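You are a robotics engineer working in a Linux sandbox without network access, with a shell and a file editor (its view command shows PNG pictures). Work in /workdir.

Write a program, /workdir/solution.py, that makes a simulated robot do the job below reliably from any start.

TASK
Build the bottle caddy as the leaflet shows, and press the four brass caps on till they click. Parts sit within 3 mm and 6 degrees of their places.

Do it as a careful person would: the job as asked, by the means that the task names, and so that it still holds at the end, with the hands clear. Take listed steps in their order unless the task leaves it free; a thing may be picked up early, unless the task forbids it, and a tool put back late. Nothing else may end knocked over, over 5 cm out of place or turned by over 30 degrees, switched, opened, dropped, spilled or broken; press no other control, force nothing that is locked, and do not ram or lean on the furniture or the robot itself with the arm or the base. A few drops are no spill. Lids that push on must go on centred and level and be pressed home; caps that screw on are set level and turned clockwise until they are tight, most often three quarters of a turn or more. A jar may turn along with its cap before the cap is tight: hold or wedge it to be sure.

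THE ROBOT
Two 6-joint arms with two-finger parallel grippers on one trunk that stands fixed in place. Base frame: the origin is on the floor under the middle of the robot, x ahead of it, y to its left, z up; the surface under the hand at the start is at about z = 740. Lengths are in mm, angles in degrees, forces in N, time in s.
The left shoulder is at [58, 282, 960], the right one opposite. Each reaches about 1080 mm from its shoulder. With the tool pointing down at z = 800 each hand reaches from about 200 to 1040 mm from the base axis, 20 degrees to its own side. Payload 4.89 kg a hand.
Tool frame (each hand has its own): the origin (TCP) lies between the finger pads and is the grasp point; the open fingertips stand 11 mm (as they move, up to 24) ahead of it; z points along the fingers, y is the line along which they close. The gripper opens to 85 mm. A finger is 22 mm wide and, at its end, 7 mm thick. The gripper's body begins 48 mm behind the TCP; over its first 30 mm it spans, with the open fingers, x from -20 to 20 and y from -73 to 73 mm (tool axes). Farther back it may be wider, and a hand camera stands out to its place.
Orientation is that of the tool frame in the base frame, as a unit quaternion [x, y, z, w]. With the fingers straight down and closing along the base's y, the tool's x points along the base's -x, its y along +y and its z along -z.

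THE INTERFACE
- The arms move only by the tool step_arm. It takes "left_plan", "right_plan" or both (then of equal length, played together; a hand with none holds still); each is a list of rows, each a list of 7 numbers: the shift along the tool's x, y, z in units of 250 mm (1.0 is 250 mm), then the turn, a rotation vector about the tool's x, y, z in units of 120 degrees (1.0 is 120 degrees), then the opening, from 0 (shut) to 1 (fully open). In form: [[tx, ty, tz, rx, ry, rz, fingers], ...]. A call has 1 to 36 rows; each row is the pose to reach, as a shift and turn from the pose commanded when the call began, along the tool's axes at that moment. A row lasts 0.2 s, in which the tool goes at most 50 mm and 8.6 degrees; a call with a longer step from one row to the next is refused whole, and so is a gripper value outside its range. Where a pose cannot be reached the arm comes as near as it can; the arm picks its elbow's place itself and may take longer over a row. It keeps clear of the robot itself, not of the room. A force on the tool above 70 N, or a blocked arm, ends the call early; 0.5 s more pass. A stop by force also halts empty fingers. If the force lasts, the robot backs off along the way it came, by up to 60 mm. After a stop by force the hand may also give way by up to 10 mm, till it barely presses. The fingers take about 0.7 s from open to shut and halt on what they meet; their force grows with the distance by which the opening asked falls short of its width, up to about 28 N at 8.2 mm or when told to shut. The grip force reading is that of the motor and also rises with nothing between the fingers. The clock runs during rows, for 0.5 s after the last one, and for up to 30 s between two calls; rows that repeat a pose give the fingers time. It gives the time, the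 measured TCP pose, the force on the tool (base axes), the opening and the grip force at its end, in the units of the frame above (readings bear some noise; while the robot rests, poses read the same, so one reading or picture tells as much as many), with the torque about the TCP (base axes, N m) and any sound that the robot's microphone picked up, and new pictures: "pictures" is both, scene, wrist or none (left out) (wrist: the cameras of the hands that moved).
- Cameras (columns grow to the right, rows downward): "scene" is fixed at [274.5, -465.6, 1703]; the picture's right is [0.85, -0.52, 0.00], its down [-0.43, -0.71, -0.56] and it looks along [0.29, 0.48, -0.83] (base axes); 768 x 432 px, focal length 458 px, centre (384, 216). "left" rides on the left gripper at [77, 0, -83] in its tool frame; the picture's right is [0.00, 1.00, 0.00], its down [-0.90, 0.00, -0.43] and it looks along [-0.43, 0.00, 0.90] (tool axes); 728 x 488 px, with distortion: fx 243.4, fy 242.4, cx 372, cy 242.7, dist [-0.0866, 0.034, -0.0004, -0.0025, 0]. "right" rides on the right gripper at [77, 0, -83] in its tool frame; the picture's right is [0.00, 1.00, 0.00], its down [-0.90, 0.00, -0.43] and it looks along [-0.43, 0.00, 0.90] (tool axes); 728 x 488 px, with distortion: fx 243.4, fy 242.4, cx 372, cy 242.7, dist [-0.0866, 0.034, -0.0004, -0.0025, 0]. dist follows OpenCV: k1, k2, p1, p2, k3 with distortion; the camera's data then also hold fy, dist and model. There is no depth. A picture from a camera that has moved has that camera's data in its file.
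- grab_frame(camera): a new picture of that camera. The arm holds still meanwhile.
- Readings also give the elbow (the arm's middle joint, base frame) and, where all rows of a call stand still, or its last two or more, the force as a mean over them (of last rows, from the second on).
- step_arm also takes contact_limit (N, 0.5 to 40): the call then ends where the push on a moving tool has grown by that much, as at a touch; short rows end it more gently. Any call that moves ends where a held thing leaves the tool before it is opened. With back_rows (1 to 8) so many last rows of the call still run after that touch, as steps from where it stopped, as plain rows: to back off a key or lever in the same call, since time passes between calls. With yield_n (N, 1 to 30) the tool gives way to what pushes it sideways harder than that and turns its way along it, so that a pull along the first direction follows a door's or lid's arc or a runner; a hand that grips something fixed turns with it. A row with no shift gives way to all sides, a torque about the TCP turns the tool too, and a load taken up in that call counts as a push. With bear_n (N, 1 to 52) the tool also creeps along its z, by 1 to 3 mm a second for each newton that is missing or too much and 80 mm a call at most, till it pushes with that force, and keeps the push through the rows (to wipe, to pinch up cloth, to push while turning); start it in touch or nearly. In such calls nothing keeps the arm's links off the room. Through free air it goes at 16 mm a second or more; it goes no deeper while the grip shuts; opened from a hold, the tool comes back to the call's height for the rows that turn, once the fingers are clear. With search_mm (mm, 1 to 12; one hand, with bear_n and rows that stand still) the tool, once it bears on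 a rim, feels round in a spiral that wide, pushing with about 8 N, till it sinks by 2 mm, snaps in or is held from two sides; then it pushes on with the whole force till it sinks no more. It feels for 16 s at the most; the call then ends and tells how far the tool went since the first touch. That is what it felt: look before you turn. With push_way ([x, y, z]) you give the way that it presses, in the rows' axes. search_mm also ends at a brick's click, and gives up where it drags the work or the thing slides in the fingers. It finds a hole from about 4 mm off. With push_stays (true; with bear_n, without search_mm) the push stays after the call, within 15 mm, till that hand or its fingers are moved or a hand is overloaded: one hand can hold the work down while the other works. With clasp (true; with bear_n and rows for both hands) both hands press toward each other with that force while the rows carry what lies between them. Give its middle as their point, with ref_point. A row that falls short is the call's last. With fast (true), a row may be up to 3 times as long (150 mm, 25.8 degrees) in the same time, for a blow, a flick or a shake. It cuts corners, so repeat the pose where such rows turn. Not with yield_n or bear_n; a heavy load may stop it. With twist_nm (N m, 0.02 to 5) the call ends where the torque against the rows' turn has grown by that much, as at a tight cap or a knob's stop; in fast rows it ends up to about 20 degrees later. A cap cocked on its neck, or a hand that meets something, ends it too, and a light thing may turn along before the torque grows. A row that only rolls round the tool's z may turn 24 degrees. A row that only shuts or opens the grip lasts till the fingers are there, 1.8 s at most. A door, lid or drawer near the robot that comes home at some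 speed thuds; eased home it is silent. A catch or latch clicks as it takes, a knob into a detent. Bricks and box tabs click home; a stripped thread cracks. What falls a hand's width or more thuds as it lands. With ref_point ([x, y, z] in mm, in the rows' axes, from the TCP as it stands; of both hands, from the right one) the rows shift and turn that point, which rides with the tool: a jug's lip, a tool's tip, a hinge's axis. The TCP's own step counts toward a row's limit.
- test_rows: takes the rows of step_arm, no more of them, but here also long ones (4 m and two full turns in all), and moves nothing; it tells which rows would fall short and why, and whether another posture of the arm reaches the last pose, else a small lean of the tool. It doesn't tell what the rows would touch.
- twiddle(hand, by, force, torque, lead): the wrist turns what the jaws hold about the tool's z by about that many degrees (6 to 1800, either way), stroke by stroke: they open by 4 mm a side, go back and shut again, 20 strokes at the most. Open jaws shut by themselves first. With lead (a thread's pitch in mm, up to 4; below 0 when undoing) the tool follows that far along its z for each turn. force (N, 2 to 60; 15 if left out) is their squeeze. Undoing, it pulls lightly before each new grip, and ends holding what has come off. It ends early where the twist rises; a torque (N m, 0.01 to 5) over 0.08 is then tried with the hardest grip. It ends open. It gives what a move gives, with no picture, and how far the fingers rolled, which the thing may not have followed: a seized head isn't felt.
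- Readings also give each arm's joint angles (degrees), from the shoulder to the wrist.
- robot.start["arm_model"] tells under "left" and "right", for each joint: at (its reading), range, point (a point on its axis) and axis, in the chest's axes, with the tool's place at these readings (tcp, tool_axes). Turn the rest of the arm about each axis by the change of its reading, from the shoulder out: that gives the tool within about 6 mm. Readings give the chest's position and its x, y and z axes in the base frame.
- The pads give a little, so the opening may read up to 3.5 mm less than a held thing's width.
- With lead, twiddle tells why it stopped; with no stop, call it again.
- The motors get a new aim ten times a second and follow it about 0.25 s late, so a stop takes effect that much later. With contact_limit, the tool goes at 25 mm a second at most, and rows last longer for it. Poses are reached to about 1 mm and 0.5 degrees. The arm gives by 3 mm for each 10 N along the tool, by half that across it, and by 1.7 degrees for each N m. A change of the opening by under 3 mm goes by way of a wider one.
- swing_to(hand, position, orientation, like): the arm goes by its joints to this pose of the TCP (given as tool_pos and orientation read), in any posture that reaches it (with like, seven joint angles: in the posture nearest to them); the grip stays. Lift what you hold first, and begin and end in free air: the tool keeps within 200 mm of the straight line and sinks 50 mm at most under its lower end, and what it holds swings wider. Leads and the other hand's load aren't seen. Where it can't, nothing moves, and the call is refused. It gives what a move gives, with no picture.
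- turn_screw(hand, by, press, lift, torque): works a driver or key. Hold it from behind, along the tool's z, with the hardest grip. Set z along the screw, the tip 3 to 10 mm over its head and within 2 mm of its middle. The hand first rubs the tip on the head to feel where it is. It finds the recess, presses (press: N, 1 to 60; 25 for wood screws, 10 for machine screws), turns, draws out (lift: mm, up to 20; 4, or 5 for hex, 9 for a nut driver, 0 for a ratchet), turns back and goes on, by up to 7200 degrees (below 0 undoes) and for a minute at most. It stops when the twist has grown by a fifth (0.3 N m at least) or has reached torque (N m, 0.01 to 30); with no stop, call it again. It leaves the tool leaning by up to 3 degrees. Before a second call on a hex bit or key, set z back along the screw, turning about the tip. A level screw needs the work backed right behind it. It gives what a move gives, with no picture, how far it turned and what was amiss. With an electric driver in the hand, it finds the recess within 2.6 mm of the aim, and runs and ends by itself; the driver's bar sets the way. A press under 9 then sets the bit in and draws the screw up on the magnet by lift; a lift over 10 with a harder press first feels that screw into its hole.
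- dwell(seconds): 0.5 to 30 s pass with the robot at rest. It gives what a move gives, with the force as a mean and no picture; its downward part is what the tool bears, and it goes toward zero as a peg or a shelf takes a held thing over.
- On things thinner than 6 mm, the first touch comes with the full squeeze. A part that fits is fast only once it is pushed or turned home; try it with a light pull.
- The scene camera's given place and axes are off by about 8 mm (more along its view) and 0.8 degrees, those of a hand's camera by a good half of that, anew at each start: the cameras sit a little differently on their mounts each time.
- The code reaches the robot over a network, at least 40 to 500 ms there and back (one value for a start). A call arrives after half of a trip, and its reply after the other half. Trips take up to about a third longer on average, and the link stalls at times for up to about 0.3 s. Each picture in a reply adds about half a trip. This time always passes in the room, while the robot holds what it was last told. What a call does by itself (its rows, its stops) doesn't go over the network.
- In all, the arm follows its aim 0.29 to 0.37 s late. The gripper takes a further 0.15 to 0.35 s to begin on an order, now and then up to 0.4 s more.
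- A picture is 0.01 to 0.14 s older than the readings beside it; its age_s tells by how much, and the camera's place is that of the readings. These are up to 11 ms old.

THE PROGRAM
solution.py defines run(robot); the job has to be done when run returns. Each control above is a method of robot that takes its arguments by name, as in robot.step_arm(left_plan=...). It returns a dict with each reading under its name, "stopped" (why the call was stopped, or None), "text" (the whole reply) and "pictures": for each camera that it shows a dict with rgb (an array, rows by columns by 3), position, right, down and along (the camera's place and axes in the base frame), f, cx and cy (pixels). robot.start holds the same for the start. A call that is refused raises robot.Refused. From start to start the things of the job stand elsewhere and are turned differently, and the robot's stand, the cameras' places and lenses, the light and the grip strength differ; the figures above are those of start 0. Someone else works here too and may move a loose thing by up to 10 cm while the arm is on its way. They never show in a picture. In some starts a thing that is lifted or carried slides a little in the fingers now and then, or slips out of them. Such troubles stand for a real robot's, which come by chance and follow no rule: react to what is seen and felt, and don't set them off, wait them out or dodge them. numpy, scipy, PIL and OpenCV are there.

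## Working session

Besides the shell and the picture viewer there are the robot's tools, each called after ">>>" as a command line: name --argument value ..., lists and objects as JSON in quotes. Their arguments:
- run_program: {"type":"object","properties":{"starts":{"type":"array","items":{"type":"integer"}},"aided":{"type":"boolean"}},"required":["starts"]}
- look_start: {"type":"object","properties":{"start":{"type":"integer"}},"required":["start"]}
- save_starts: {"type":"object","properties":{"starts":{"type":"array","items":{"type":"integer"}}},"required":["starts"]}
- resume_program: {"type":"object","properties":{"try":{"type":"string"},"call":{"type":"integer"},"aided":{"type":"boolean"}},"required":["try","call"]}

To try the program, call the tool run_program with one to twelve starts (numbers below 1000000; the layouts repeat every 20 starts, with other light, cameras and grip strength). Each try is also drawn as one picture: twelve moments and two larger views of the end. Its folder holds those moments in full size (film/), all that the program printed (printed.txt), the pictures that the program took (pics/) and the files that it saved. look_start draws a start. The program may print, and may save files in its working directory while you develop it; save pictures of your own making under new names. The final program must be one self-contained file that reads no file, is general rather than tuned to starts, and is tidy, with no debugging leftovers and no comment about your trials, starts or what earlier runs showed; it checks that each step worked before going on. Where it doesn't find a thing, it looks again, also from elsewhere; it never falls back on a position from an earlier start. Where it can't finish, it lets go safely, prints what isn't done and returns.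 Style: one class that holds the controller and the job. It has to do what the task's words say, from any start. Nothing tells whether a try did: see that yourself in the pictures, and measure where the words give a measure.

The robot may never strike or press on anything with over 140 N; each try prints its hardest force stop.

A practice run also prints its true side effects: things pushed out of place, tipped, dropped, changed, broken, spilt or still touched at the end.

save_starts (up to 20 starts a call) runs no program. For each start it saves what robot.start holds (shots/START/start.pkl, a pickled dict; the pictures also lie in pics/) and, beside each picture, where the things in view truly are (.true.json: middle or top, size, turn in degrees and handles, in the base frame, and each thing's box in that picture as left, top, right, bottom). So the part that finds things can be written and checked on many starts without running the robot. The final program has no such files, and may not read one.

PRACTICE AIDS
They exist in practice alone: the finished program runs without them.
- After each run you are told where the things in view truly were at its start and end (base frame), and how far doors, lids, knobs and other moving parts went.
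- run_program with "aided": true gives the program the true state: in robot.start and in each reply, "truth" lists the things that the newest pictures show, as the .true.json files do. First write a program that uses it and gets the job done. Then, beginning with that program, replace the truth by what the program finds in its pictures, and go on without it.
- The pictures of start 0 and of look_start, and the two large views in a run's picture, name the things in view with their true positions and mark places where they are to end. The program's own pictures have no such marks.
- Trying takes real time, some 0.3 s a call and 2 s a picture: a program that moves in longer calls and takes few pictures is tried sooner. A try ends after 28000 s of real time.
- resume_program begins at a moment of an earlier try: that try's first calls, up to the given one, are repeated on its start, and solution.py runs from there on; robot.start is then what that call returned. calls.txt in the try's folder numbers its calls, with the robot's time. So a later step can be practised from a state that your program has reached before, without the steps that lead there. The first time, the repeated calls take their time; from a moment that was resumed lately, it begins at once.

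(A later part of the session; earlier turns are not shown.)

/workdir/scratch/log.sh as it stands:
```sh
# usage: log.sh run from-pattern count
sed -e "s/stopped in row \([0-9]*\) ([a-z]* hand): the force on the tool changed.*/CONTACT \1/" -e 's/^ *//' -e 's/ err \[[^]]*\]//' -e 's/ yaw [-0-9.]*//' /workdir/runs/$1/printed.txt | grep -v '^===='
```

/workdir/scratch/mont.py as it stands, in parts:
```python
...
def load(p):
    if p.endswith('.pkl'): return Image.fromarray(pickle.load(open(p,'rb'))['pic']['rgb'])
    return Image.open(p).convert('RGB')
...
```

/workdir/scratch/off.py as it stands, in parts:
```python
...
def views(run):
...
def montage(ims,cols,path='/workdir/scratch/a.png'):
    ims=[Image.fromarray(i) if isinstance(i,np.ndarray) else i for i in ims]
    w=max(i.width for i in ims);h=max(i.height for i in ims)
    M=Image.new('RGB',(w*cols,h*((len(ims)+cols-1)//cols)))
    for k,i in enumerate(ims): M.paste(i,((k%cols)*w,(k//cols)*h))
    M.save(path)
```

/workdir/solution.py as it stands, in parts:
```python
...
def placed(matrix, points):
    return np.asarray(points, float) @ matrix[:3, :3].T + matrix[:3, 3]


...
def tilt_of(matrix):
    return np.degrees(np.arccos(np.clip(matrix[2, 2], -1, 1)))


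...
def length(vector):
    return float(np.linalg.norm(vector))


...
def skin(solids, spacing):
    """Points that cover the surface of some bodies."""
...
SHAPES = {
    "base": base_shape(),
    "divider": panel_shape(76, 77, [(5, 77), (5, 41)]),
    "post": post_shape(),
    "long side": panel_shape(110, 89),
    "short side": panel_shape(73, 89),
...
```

```bash
cd /workdir && sh scratch/log.sh 010_start45 | awk '/== INSTALL divider/{n++} n>=1' | sed -n 95,150p | cut -c1-150 ; cat > scratch/t16.py <<'E'
from off import *
import solution as S
V=views('010_start45')
for v in V:
    if 165<v.time<270:
        b=[t for t in (v.truth or []) if 'base' in t['name']]; d=[t for t in (v.truth or []) if 'divider' in t['name']]
        print(v.index,v.hand,v.time,[(t['centre'],t['yaw']) for t in b],v.things[1][1][:2,3],[(t['centre'],t['tilt']) for t in d][:1])
E
cd scratch; python3 t16.py
```

```text
INSERTED 8
r 236.7 2 [587.5 97.6 827.4] d [-0.6 -0.7 -0.2] F [0.0 0.1 0.2] T [-0.01 0.00 0.00] w 20.0    
r 238.3 4 [588.3 98.5 877.1] d [0.2 0.2 -0.5] F [0.0 0.0 -0.8] T [0.02 -0.03 0.01] w 20.0    
view 43 left
measure base 1 d [0.0 0.2 -0.0 0.0 -0.0 -0.0] n 389 sup 0.61 [0.61 0.61 0.56 0.53]  
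measure divider 4 d [-5.2 -2.6 -3.0 2.2 -3.7 1.1] n 52 sup 0.72 [0.72 0.72 0.74 0.72]  
l 242.5 14 [420.1 520.8 1048.6] d [0.1 0.8 -1.4] F [-0.3 -0.4 -0.4] T [-0.04 -0.01 0.03] w 85.3    
r 244.1 4 [612.9 12.1 908.1] d [1.0 0.7 0.8] F [-0.3 1.1 -0.6] T [-0.05 -0.03 0.00] w 20.0    
view 44 right
measure base 1 d [0.0 -0.2 0.0 0.0 0.0 0.0] n 940 sup 0.74 [0.74 0.77 0.71 0.80]  
measure divider 4 d [5.3 -12.3 2.2 10.0 3.0 -1.0] n 249 sup 0.87 [0.87 0.90 0.82 0.90]  
r 246.8 6 [565.7 185.7 908.6] d [1.6 0.8 0.7] F [-0.3 0.6 -0.1] T [0.02 0.00 -0.01] w 20.0    
view 45 right
measure base 1 d [0.0 -0.0 0.0 0.0 -0.0 0.0] n 1715 sup 0.86 [0.86 0.83 0.85 0.90]  
measure divider 4 d [0.2 -0.6 -0.7 0.3 0.4 -0.5] n 383 sup 0.89 [0.89 0.88 0.83 0.91]  
!! 246.8 divider TROUBLE it does not sit well
divider: it does not sit well
== INSTALL divider [-38 0 -6] t 246.8
r 249.3 4 [584.6 112.8 940.6] d [1.6 -0.5 0.5] F [-0.9 0.1 0.2] T [-0.01 0.04 -0.03] w 20.0    
view 46 right
measure divider 4 d [-0.3 0.2 -0.1 -0.1 -0.0 -0.0] n 129 sup 0.86 [0.86 0.86 0.79 0.87]  
r 250.9 3 [584.4 113.0 885.5] d [1.1 -0.1 0.5] F [-0.7 0.8 0.2] T [0.01 -0.01 0.02] w 20.0    
view 47 right
measure divider 4 d [0.2 -0.2 -0.2 -0.2 -0.0 0.0] n 274 sup 0.87 [0.87 0.87 0.77 0.88]  
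r 252.5 2 [584.0 114.2 859.6] d [0.9 1.0 -0.2] F [-0.3 -0.8 0.8] T [0.01 -0.01 0.02] w 20.0    
r 253.6 2 [583.4 113.5 859.7] d [0.8 0.8 -0.2] F [0.4 0.6 0.0] T [-0.01 0.00 0.00] w 20.0    
r 255.8 2 [582.0 113.0 829.3] d [-0.6 0.3 -0.6] F [-0.1 0.1 0.4] T [0.00 0.03 -0.03] w 20.0    5
r 257.5 2 [582.8 110.6 829.4] d [0.2 -2.1 -0.5] F [0.8 -4.0 2.1] T [-0.43 -0.09 -0.02] w 6.0    
r 259.0 4 [581.4 112.8 864.4] d [-1.2 0.1 -0.5] F [0.3 -0.5 -0.5] T [0.01 0.01 0.03] w 6.0    
r 260.6 4 [605.5 30.9 909.1] d [0.3 0.5 1.1] F [0.3 0.3 -1.2] T [0.04 0.00 0.01] w 6.0    
view 48 right
truth of load in tool axes [-0.6 -0.3 18.0] tilt 1 own tilt 0.0 
measure base 1 d [-12.2 0.1 0.0 -0.0 -0.0 -0.0] n 490 sup 1.00 [1.00 1.00 1.00 1.00]  
r 262.7 4 [585.3 110.0 860.1] d [1.7 0.3 0.1] F [-0.2 0.6 -0.8] T [0.01 -0.03 0.03] w 6.0    
view 49 right
truth of load in tool axes [0.0 -0.2 18.0] tilt 1 own tilt 0.2 
measure base 1 d [-0.0 -0.1 0.0 0.0 -0.0 -0.0] n 906 sup 1.00 [1.00 1.00 1.00 1.00]  
l 266.8 14 [465.7 255.0 927.2] d [0.3 1.7 -0.3] F [-0.3 0.7 -0.3] T [-0.02 0.03 0.02] w 85.3    
view 50 left
grip d [0.4 -0.0 -0.3 0.0 -0.5 0.1] n 163 sup 0.43 [0.43 0.43 0.58 0.48]
grip d [0.2 0.0 16.8 0.0 -0.0 0.1] n 149 sup 0.79 [0.79 0.80 0.68 0.89]
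!! 266.8 divider slid [0.2 16.8 -0.0]
truth of load in tool axes [-0.8 -0.2 1.0] tilt 1 own tilt 0.2 after update
INSERT divider
r 268.5 2 [585.6 109.9 857.5] d [1.8 0.2 -0.2] F [0.2 -0.1 -0.9] T [0.02 -0.02 0.01] w 6.0 rel [-1.5 0.4 9.3 0.1 -0.2 -0.1]   
r 269.6 2 [584.1 110.0 857.3] d [1.2 0.3 -0.5] F [0.2 0.0 -1.2] T [0.04 0.00 -0.01] w 6.0 rel [-0.1 -0.0 9.1 0.1 -0.2 -0.1]   
r 270.9 3 [584.1 110.0 857.3] d [1.2 0.3 -0.5] F [-0.1 0.0 -0.6] T [0.00 0.00 0.01] w 6.0 rel [-0.1 -0.0 9.1 0.1 -0.2 -0.1]   
r 273.3 8 [583.0 109.7 850.4] d [0.1 0.0 0.2] F [-1.0 0.1 -0.4] T [0.00 0.01 -0.03] w 6.0 rel [1.1 -0.0 2.2 0.1 -0.2 -0.1]   4
r 274.9 8 [583.2 110.3 849.3] d [0.3 0.6 7.2] F [1.0 -0.9 0.4] T [-0.02 -0.06 0.00] w 6.0 rel [0.5 -0.5 1.1 0.1 -0.1 -0.1] CONTACT  4
view 51 right
truth of load in tool axes [-0.1 -0.4 0.5] tilt 1 own tilt 0.1 
view 52 left
grip d [-0.3 0.0 -0.3 0.0 0.3 0.0] n 93 sup 0.81 [0.81 0.82 0.83 0.83]
truth of load in tool axes [-0.1 -0.4 0.5] tilt 1 own tilt 0.1 after update
INSERTED 8
r 277.1 2 [582.5 110.8 849.1] d [-0.7 0.5 -0.2] F [-0.1 -0.1 0.1] T [0.01 0.00 0.02] w 20.1    
28 left 167.1 [([602.0, 48.0, 750.0], -74.0)] [601.69  47.93] [([612.0, 17.0, 869.0], 0)]
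29 left 169.0 [([602.0, 48.0, 750.0], -74.0)] [601.68  47.81] [([591.0, 84.0, 821.0], 0)]
30 right 174.5 [([602.0, 48.0, 750.0], -74.0)] [601.74  47.9 ] [([591.0, 84.0, 821.0], 0)]
31 left 182.2 [([602.0, 48.0, 750.0], -74.0)] [601.74  47.9 ] [([591.0, 84.0, 792.0], 0)]
32 right 182.2 [([602.0, 48.0, 750.0], -74.0)] [601.74  47.9 ] [([591.0, 84.0, 792.0], 0)]
33 right 186.0 [([602.0, 48.0, 750.0], -74.0)] [601.74  47.9 ] [([589.0, 91.0, 791.0], 12)]
34 left 193.3 [([602.0, 48.0, 750.0], -74.0)] [601.94  48.06] [([589.0, 91.0, 791.0], 12)]
35 left 196.0 [([602.0, 48.0, 750.0], -74.0)] [601.74  47.84] [([589.0, 91.0, 791.0], 12)]
36 right 206.8 [([602.0, 48.0, 750.0], -74.0)] [601.62  47.79] [([589.0, 91.0, 791.0], 12)]
37 right 208.5 [([602.0, 48.0, 750.0], -74.0)] [601.62  47.79] [([589.0, 91.0, 791.0], 12)]
38 right 218.2 [([598.0, 62.0, 750.0], -75.0)] [601.62  47.79] [([608.0, 15.0, 873.0], 0)]
39 right 220.2 [([598.0, 62.0, 750.0], -75.0)] [597.81  61.47] [([589.0, 95.0, 828.0], 0)]
40 left 226.3 [([598.0, 62.0, 750.0], -75.0)] [597.67  61.51] [([589.0, 95.0, 828.0], 0)]
41 right 234.5 [([598.0, 62.0, 750.0], -75.0)] [597.67  61.51] [([588.0, 99.0, 792.0], 0)]
42 left 234.5 [([598.0, 62.0, 750.0], -75.0)] [597.67  61.51] [([588.0, 99.0, 792.0], 0)]
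43 left 238.3 [([598.0, 62.0, 750.0], -75.0)] [597.67  61.51] [([585.0, 105.0, 791.0], 12)]
44 right 244.1 [([598.0, 62.0, 750.0], -75.0)] [597.9   61.57] [([585.0, 105.0, 791.0], 12)]
45 right 246.8 [([598.0, 62.0, 750.0], -75.0)] [597.66  61.5 ] [([585.0, 105.0, 791.0], 12)]
46 right 249.3 [([598.0, 62.0, 750.0], -75.0)] [597.62  61.48] [([585.0, 105.0, 791.0], 12)]
47 right 250.9 [([598.0, 62.0, 750.0], -75.0)] [597.62  61.48] [([585.0, 105.0, 791.0], 12)]
48 right 260.6 [([595.0, 73.0, 750.0], -75.0)] [597.62  61.48] [([607.0, 31.0, 851.0], 1)]
49 right 262.7 [([595.0, 73.0, 750.0], -75.0)] [594.52  73.27] [([586.0, 110.0, 802.0], 1)]
50 left 266.8 [([595.0, 73.0, 750.0], -75.0)] [594.47  73.27] [([587.0, 110.0, 802.0], 1)]
```

```bash
cd /workdir && cat > scratch/t17.py <<'E'
from off import *
import glob,os
for r in sorted(glob.glob('/workdir/runs/010_*')):
    M=pickle.load(open(r+'/metas.pkl','rb')); out=[]; last=None
    for i,m in enumerate(M):
        s=[(t['name'][-7:],t['tilt'],[int(x) for x in t['centre']]) for t in (m['truth'] or []) if t.get('tilt',0)>=3 and t['centre'][2]<865]
        key=[(a,b) for a,b,c in s]
        if s and key!=last: out.append((i,m['time'],m['tag'],s))
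        if s: last=key
    print(os.path.basename(r)); [print('   ',o) for o in out[:14]]
E
cd scratch; python3 t17.py
```

```text
010_start41
    (85, 539.0, 'long side', [('ng side', 3, [608, 197, 834])])
010_start43
010_start45
    (33, 186.0, 'divider', [('divider', 12, [589, 91, 791])])
010_start46
010_start47
010_start48
010_start50
010_start51
    (35, 232.0, 'divider', [('divider', 3, [682, 45, 792])])
    (73, 454.8, 'post', [('divider', 4, [683, 45, 792])])
    (83, 570.1, 'long side', [('divider', 5, [683, 45, 792])])
    (116, 764.7, 'short side', [('divider', 6, [684, 45, 791])])
010_start52
    (43, 275.2, 'divider', [('divider', 12, [605, 205, 791])])
    (130, 971.4, 'handle', [('er post', 5, [677, 120, 812]), ('er post', 5, [688, 279, 812]), ('divider', 13, [606, 204, 791]), ('rt side', 5, [682, 200, 804]), ('divider', 9, [528, 211, 791])])
    (138, 1081.3, 'handle', [('divider', 3, [600, 205, 792])])
    (142, 1121.6, 'handle', [('divider', 3, [601, 205, 792]), ('divider', 3, [525, 211, 792])])
010_start54
    (33, 179.8, 'divider', [('divider', 4, [595, 51, 792])])
    (59, 318.7, 'post', [('divider', 5, [595, 51, 792])])
010_start56
    (132, 856.4, 'short side', [('er post', 3, [454, 121, 812])])
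    (157, 1146.7, 'short side', [('rt side', 3, [613, 233, 829])])
010_start57
    (71, 482.7, 'post', [('er post', 3, [512, -40, 812])])
```

```bash
cd /workdir && sh scratch/log.sh 010_start52 | awk '/== INSTALL handle/{n++} n>=1' | sed -n 10,120p | cut -c1-150 | grep -v '^view' | sed -e 's/ T \[[^]]*\]//' -e 's/ w [0-9.]*//'
```

```text
l 911.3 2 [610.4 567.6 970.4] d [-0.7 0.9 -2.5] F [-0.1 -0.8 0.0]    
l 913.7 2 [609.8 568.3 941.3] d [-1.3 1.6 -1.6] F [0.0 -0.1 0.2]    5
l 915.6 2 [609.7 568.3 941.4] d [-1.4 1.6 -1.5] F [0.1 -0.1 -0.0]    
l 917.5 4 [608.3 569.1 974.8] d [-2.8 2.4 -3.1] F [0.0 0.9 -2.2]    
l 922.5 19 [554.1 139.0 1111.4] d [0.5 0.3 1.2] F [-0.2 -0.6 -1.9]    
truth of load in tool axes [0.8 -0.3 26.7] tilt 0 own tilt 0.4 
measure base 1 d [-0.0 0.6 0.0 -0.0 -0.0 -0.0] n 630 sup 0.70 [0.70 0.70 0.68 0.74]  
measure divider 4 d [0.1 -0.6 0.0 0.0 -0.1 -0.3] n 83 sup 0.21 [0.21 0.21 0.41 0.18] UNSEEN vs seat [-0.6 -0.8 -0.6 -0.1 -0.3 -0.5]
measure divider 5 d [0.0 0.0 -0.0 0.0 0.0 0.0] n 76 sup 0.70 [0.97 0.97 0.50 1.00]  vs seat [0.4 0.1 0.1 -0.1 0.1 -0.2]
l 925.2 4 [559.4 210.9 1061.3] d [-0.1 1.8 -0.9] F [-0.2 0.7 -1.5]    
truth of load in tool axes [0.1 -0.1 25.6] tilt 0 own tilt 0.4 
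measure base 1 d [-0.0 -0.3 0.0 0.0 -0.0 0.0] n 1580 sup 0.72 [0.72 0.74 0.67 0.77]  
measure divider 4 d [0.2 -1.2 0.0 -0.1 0.0 0.4] n 169 sup 0.22 [0.22 0.23 0.38 0.20] UNSEEN vs seat [-0.5 -1.3 -0.6 -0.2 -0.2 0.3]
measure divider 5 d [0.2 0.2 -0.0 0.0 -0.0 0.0] n 153 sup 0.86 [0.93 0.89 0.66 0.94]  vs seat [0.6 0.3 0.1 -0.0 0.1 -0.1]
r 931.6 19 [562.3 22.0 1032.3] d [2.1 -0.8 -1.3] F [-0.2 0.8 -0.5]    
grip d [-0.5 0.0 -1.8 -0.1 0.5 0.0] n 345 sup 0.32 [0.32 0.32 0.40 0.25]
grip d [-1.0 0.0 -1.8 -0.1 0.7 0.0] n 345 sup 0.31 [0.31 0.31 0.39 0.24]
truth of load in tool axes [0.2 -0.2 25.9] tilt 0 own tilt 0.5 after update
INSERT handle
l 934.0 2 [559.6 211.1 1042.9] d [0.2 2.2 -0.3] F [0.4 -0.7 -1.7] rel [-0.3 -0.6 91.7 0.5 0.1 0.1]   
l 935.4 2 [559.8 209.6 1042.2] d [0.5 1.7 -1.1] F [0.0 1.2 -2.0] rel [-0.7 0.9 91.0 0.5 0.1 0.2]   
l 937.1 3 [559.7 209.6 1042.2] d [0.4 1.7 -1.1] F [-0.1 -0.1 -2.4] rel [-0.6 0.9 91.0 0.5 0.1 0.2]   
l 939.5 7 [559.2 209.2 1035.9] d [-0.1 1.3 -0.3] F [0.5 0.6 -1.8] rel [-0.1 0.9 84.7 0.3 0.1 0.2]   4
l 942.5 29 [558.8 209.2 1012.8] d [-0.5 1.3 58.3] F [0.4 -0.3 -2.1] rel [0.3 1.0 61.6 0.3 0.1 0.1] CONTACT  4
l 944.3 4 [558.8 209.2 1012.6] d [0.0 0.0 1.3] F [-0.5 -0.0 1.8] rel [-0.5 1.3 61.5 0.5 0.3 0.1]   
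l 950.3 25 [559.2 209.4 1012.3] d [0.4 0.2 1.2] F [-0.9 0.1 2.9] rel [-0.5 1.1 61.2 0.5 0.2 0.1]   
l 956.3 25 [558.7 209.8 1011.8] d [-0.1 0.6 1.0] F [-0.2 -0.3 -1.6] rel [0.8 1.2 60.7 0.6 -0.0 0.1]   
l 957.7 21 [558.9 209.7 1011.7] d [0.1 0.5 58.6] F [-0.4 -0.2 -1.0] rel [0.6 0.9 60.5 0.5 -0.0 0.1] CONTACT  4
l 959.4 4 [558.6 209.6 1011.1] d [-0.3 -0.1 0.9] F [-0.1 -0.1 1.0] rel [-0.2 0.9 60.0 0.5 0.3 0.1]   
l 965.4 25 [558.9 208.7 1010.6] d [0.0 -1.0 1.0] F [-0.4 -0.5 0.0] rel [0.2 1.8 59.4 0.5 0.1 0.1]   
l 971.4 25 [558.8 208.8 1010.0] d [-0.1 -0.9 0.9] F [-0.7 0.1 0.2] rel [0.3 1.7 58.8 0.5 0.1 0.1]   
!! 971.4 handle stuck at 58.8
truth of load in tool axes [-2.5 0.4 26.3] tilt 2 own tilt 0.5 
grip d [-1.0 0.0 4.0 -0.1 -1.2 0.0] n 340 sup 0.34 [0.34 0.34 0.25 0.20]
grip d [8.6 -0.0 4.3 0.0 -1.2 -0.0] n 345 sup 0.35 [0.39 0.39 0.34 0.15]
truth of load in tool axes [-2.5 0.4 26.3] tilt 2 own tilt 0.5 after update
l 974.2 2 [559.6 209.4 1017.4] d [0.7 -0.3 0.1] F [-0.2 -0.5 -2.0] rel [-0.1 1.1 66.2 0.5 -0.0 0.2]   
l 975.7 2 [560.2 208.5 1015.7] d [0.8 -0.4 0.5] F [-0.2 -1.6 -2.1] rel [-0.3 0.4 64.5 0.0 -0.2 0.2]   
l 977.1 2 [560.2 208.5 1015.7] d [1.2 -0.7 0.7] F [-0.5 -0.6 -2.4] rel [-0.3 0.4 64.5 0.0 -0.2 0.2]   
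l 978.6 3 [560.2 208.5 1015.8] d [1.2 -0.7 0.8] F [-0.2 -0.5 -2.4] rel [-0.3 0.0 64.6 -0.1 -0.2 0.2]   
l 981.5 9 [559.6 208.2 1006.9] d [0.6 -1.0 0.5] F [0.1 0.6 -1.7] rel [0.3 0.0 55.7 -0.2 -0.2 0.2]   4
l 982.9 19 [559.0 208.5 1005.5] d [0.0 -0.7 51.9] F [0.3 -0.8 -3.3] rel [0.9 0.9 54.3 0.1 -0.2 0.2] CONTACT  4
l 984.7 4 [559.0 208.9 1003.9] d [0.0 0.4 -0.1] F [-0.6 -0.2 -2.3] rel [0.9 0.9 52.7 0.2 -0.2 0.2]   
l 986.3 18 [558.7 208.6 1002.4] d [-0.3 0.1 48.1] F [-0.7 -0.3 -2.0] rel [1.2 1.2 51.2 0.2 -0.2 0.2] CONTACT  4
l 988.0 4 [558.9 208.1 1000.9] d [0.2 -0.5 0.0] F [-0.4 0.2 -0.9] rel [0.9 1.3 49.7 0.1 -0.2 0.2]   
l 994.0 25 [558.8 208.6 998.9] d [0.1 0.0 -0.5] F [-0.4 -0.1 -2.1] rel [0.3 1.2 47.7 0.2 0.1 0.2]   
l 996.8 16 [559.6 208.7 978.7] d [0.9 0.1 24.0] F [-0.8 -0.3 -2.9] rel [-0.9 1.0 27.5 0.2 0.2 0.2] CONTACT  4
l 998.6 4 [559.5 208.7 978.1] d [-0.1 0.0 0.9] F [0.6 -0.0 0.5] rel [-0.0 0.6 26.9 0.1 -0.0 0.2]   
l 1004.7 25 [559.0 209.1 978.2] d [-0.6 0.4 1.6] F [2.1 -0.4 2.5] rel [-0.3 0.6 27.0 0.2 0.2 0.2]   
l 1010.7 25 [558.7 208.5 977.9] d [-0.9 -0.2 1.3] F [2.3 -0.7 2.4] rel [-0.0 1.6 26.7 0.3 0.2 0.2]   
!! 1010.7 handle stuck at 26.7
truth of load in tool axes [0.7 0.2 26.2] tilt 0 own tilt 0.4 
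grip d [0.4 -0.0 3.7 0.0 0.4 -0.0] n 192 sup 0.32 [0.32 0.32 0.27 0.38]
grip d [-8.7 0.0 4.1 0.0 -0.2 0.0] n 210 sup 0.41 [0.41 0.41 0.35 0.42]
truth of load in tool axes [0.7 0.2 26.2] tilt 0 own tilt 0.4 after update
l 1013.6 2 [558.6 208.4 984.3] d [-1.0 -0.3 -0.7] F [0.4 -0.3 -2.2] rel [0.1 1.4 33.1 0.2 0.2 0.2]   
l 1014.9 2 [558.5 207.5 982.9] d [-0.8 -0.3 -0.4] F [1.1 -0.4 -2.4] rel [0.9 0.8 31.7 -0.2 -0.1 0.2]   
l 1016.4 2 [559.3 208.0 983.1] d [-0.4 0.1 -0.4] F [0.8 -0.7 -1.0] rel [0.5 1.0 31.9 0.0 -0.2 0.2]   
l 1018.0 3 [559.3 208.0 983.1] d [-0.4 0.1 -0.4] F [0.1 -0.4 -2.2] rel [0.9 0.6 31.9 -0.1 -0.3 0.2]   
l 1020.3 8 [559.3 208.0 978.1] d [-0.4 0.1 2.4] F [0.1 -0.3 -1.3] rel [0.6 0.2 26.9 -0.2 -0.2 0.2] CONTACT  4
l 1022.1 4 [559.0 207.5 977.8] d [-0.3 -0.5 1.2] F [0.2 0.2 0.1] rel [0.4 0.7 26.6 -0.2 -0.1 0.2]   
l 1028.1 25 [559.0 208.4 977.8] d [-0.3 0.4 1.5] F [1.2 -0.1 -0.2] rel [0.9 0.2 26.6 -0.1 -0.2 0.2]   
l 1034.1 25 [559.4 207.6 977.7] d [0.1 -0.4 1.4] F [0.1 -0.0 2.6] rel [1.2 1.4 26.5 0.0 -0.4 0.2]   
!! 1034.1 handle stuck at 26.5
truth of load in tool axes [-0.7 0.5 26.0] tilt 0 own tilt 0.4 
grip d [-0.2 0.0 -2.5 -0.0 0.2 -0.0] n 203 sup 0.39 [0.39 0.39 0.31 0.41]
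grip d [9.7 0.0 5.1 -0.0 -0.9 -0.0] n 247 sup 0.47 [0.47 0.48 0.43 0.31]
truth of load in tool axes [-0.7 0.5 26.0] tilt 0 own tilt 0.4 after update
l 1037.0 2 [559.2 207.6 985.0] d [-0.1 -0.4 -0.1] F [0.7 0.2 -2.0] rel [0.6 0.6 33.8 -0.2 -0.2 0.2]   
l 1038.4 2 [559.3 209.0 983.5] d [-0.2 -1.1 0.0] F [0.0 0.0 -3.0] rel [0.6 0.4 32.3 0.1 -0.2 -0.2]   
l 1039.9 2 [559.4 210.0 984.2] d [-0.2 -0.7 0.7] F [-0.2 -0.5 -1.4] rel [0.2 -1.4 33.0 -0.1 -0.1 -0.1]   
l 1041.5 3 [559.3 210.0 984.1] d [-0.3 -0.7 0.6] F [-0.0 -0.6 -2.2] rel [-0.0 -1.4 32.9 -0.1 0.1 -0.1]   
l 1044.4 9 [559.9 210.1 978.1] d [0.3 -0.6 3.3] F [-0.6 -1.3 -2.6] rel [-0.2 -1.9 26.9 -0.2 -0.1 -0.2] CONTACT  4
l 1046.2 4 [560.2 210.0 977.9] d [0.3 -0.1 1.3] F [1.2 -0.6 2.1] rel [-0.5 -1.8 26.7 -0.2 -0.1 -0.2]   
l 1052.2 25 [560.4 210.1 977.6] d [0.5 0.0 1.2] F [1.8 -0.6 2.6] rel [-0.7 -1.6 26.4 -0.1 -0.1 -0.1]   
l 1058.2 25 [560.0 209.5 977.6] d [0.1 -0.6 1.5] F [0.8 -0.3 3.0] rel [-0.8 -1.4 26.4 -0.2 0.1 -0.2]   
!! 1058.2 handle stuck at 26.4
truth of load in tool axes [0.7 -0.9 25.9] tilt 1 own tilt 0.2 
grip d [-1.7 -0.0 4.8 0.0 -2.1 -0.0] n 219 sup 0.37 [0.37 0.37 0.26 0.40]
grip d [9.6 0.0 6.0 -0.0 -0.8 -0.0] n 236 sup 0.48 [0.48 0.49 0.49 0.29]
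!! 1058.2 handle slid [9.6 6.0 -0.8]
truth of load in tool axes [-7.6 -1.0 19.9] tilt 1 own tilt 0.9 after update
l 1061.0 2 [559.3 210.1 985.6] d [-0.6 0.0 -0.2] F [-0.2 -0.5 -1.7] rel [7.0 -2.0 28.5 -0.2 0.8 -0.2]   
l 1062.4 2 [566.8 207.9 983.3] d [-0.8 -0.3 -0.9] F [-0.9 0.4 -1.1] rel [3.7 -0.3 26.4 -0.2 -0.4 -0.2]   
l 1063.8 2 [567.4 208.6 984.5] d [-0.6 0.2 -0.2] F [-0.8 -0.5 -2.3] rel [2.7 -0.7 27.6 -0.1 -0.3 -0.2]   
l 1065.4 3 [567.4 208.5 984.6] d [-0.6 0.1 -0.1] F [-1.5 -0.0 -2.6] rel [2.7 -0.6 27.7 -0.1 -0.3 -0.2]   
l 1067.6 9 [567.4 208.8 981.1] d [-0.6 0.4 4.8] F [0.0 -0.5 -1.8] rel [2.7 -0.5 24.2 0.0 -0.3 -0.1] CONTACT  4
l 1069.3 4 [567.4 208.4 980.7] d [0.0 -0.4 1.1] F [-2.5 0.4 2.0] rel [2.7 -0.1 23.8 0.0 -0.3 -0.1]   
l 1075.3 25 [567.5 208.3 980.7] d [0.1 -0.5 1.5] F [-3.2 0.4 4.1] rel [2.6 0.0 23.8 0.0 -0.3 -0.1]   
l 1081.3 25 [566.6 209.1 980.4] d [-0.8 0.3 1.2] F [-3.0 -0.3 3.3] rel [3.5 0.5 23.5 0.4 -0.3 -0.2]   
!! 1081.3 handle stuck at 23.5
truth of load in tool axes [-7.4 -0.6 19.8] tilt 2 own tilt 0.5 
grip d [0.0 -0.0 2.4 0.0 -0.6 -0.0] n 194 sup 0.43 [0.43 0.44 0.43 0.32]
grip d [-7.1 0.0 17.8 0.0 0.1 -0.0] n 206 sup 0.67 [0.67 0.67 0.61 0.77]
!! 1081.3 handle slid [-7.1 17.8 0.1]
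truth of load in tool axes [-0.4 -0.7 2.0] tilt 2 own tilt 0.4 after update
l 1084.1 2 [567.2 209.4 986.9] d [-0.2 0.6 -0.9] F [-0.3 -0.1 -2.6] rel [-3.9 -0.6 12.1 0.1 -0.3 -0.1]   
l 1085.6 2 [564.2 209.2 985.8] d [0.4 0.7 -0.2] F [0.0 -0.5 -2.2] rel [-3.0 -0.7 10.9 0.0 0.3 0.0]   
```

```bash
cd /workdir && cat > scratch/t18.py <<'E'
from off import *
import glob,os
import solution as S
K=lambda t:{'corner post':'post','slotted divider':'divider','handle board':'handle','caddy base':'base','post cap':'cap'}.get(t['name'],t['name'])
for r in sorted(glob.glob('/workdir/runs/010_*')+glob.glob('/workdir/runs/009_*')):
    M=pickle.load(open(r+'/metas.pkl','rb')); out=[]; cur=None; n=0
    for i,m in enumerate(M):
        held=[(j,t) for j,t in enumerate(m['things']) if t[2] is not None]
        if not held: cur=None; continue
        j,(kind,P,G,seat)=held[0]
        if cur is None or cur[0]!=j: cur=(j,G,np.zeros(3),0); n+=1
        tool=P@np.linalg.inv(G); P0=tool@cur[1]; f=S.SHAPES[kind]
        c=S.placed(P0,(f.skin.min(0)+f.skin.max(0))/2)
        T=sorted((t for t in m['truth'] or [] if K(t)==kind),key=lambda t:S.length(c-t['centre']))
        if T and S.length(c-T[0]['centre'])<45:
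            e=tool[:3,:3].T@(T[0]['centre']-c); tl=T[0]['tilt']-S.tilt_of(P0)
            if S.length(e-cur[2])>2.8 or abs(tl-cur[3])>2.2:
                out.append('%s#%d t%.0f %s %.0f°'%(kind,n,m['time'],e.round(0),tl)); cur=(j,cur[1],e,tl)
    print(os.path.basename(r),n,'; '.join(out[:12]))
E
cd scratch; python3 t18.py
```

```text
009_start21 1 
009_start29 21 long side#10 t580 [ 0.  1. -2.] 3°
009_start33 6 divider#5 t278 [ 2. -0. -1.] 3°
009_start38 20 post#6 t406 [-0. -0.  5.] -0°; long side#8 t496 [-6.  0.  4.] 5°
010_start41 20 long side#8 t539 [4. 1. 1.] 3°; long side#8 t562 [8. 0. 2.] -2°; long side#8 t684 [ 6.  0. -0.] -1°; short rail#15 t1050 [0. 0. 3.] 5°; short rail#15 t1074 [-1. -0.  3.] -4°
010_start43 7 
010_start45 9 divider#2 t218 [ 0.  0. -7.] -0°; divider#3 t261 [-1. -0. 18.] 1°; post#8 t508 [-0.  1. 12.] 2°; post#8 t524 [-0.  0. 11.] -1°
010_start46 12 post#6 t408 [-0. -0.  6.] -0°; short side#10 t625 [0. 0. 5.] 0°; short side#10 t628 [ 0. -0.  9.] 0°; handle#12 t729 [ 0. -1.  3.] -0°
010_start47 20 long rail#13 t820 [-0.  0. -2.] 5°; long rail#13 t844 [ 1. -0. -4.] -5°; long rail#13 t854 [ 0.  0. -3.] -8°
010_start48 20 
010_start50 0 
010_start51 11 long side#7 t546 [ 1. -0.  6.] 1°
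010_start52 21 divider#2 t275 [-1. -0.  3.] -0°; short side#10 t739 [0. 0. 5.] -0°; handle#12 t922 [ 1. -0. 27.] -0°; handle#12 t971 [-2.  0. 26.] 2°; handle#12 t1011 [ 1.  0. 26.] -0°
010_start54 7 
010_start56 12 short side#10 t663 [ 1.  0. -0.] -3°; short side#11 t818 [ 1.  0. -1.] -3°; short side#11 t879 [ 1.  0. -1.] -5°; short side#12 t987 [-0. -0.  0.] -2°; short side#12 t1074 [ 1.  0. -1.] -6°; short side#12 t1138 [ 2.  0. -1.] -9°; short side#12 t1147 [ 1.  0. -1.] -3°; short side#12 t1168 [ 2. -0. -1.] -8°
010_start57 20 post#6 t483 [-0. -0. -0.] 3°
```

```bash
cd /workdir && python3 -c "
import cv2,scipy,numpy; print(cv2.__version__,scipy.__version__,numpy.__version__, cv2.createLineSegmentDetector())" && cat > scratch/t19.py <<'E'
from off import *
V=views('010_start46'); D=[v for v in V if v.tag=='drop']
print([(v.index,v.hand) for v in D])
V2=views('010_start45')
montage([D[0].rgb,D[3].rgb,D[-1].rgb,V2[34].rgb],2)
E
cd scratch && python3 t19.py; grep -n "swing\|test_rows" ../runs/00[2-4]*/solution.py | head -5
```

```text
4.12.0 1.16.1 2.3.5 < cv2.LineSegmentDetector 0x7fc5253a57d0>
[(126, 'left'), (127, 'left'), (128, 'left'), (129, 'left'), (130, 'left'), (131, 'right'), (132, 'right'), (133, 'right'), (134, 'right'), (135, 'right')]
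../runs/002_start0/solution.py:68:    o=robot.test_rows(left_plan=[[0,0,0.1,0,0,0,1]]); print(o)
```

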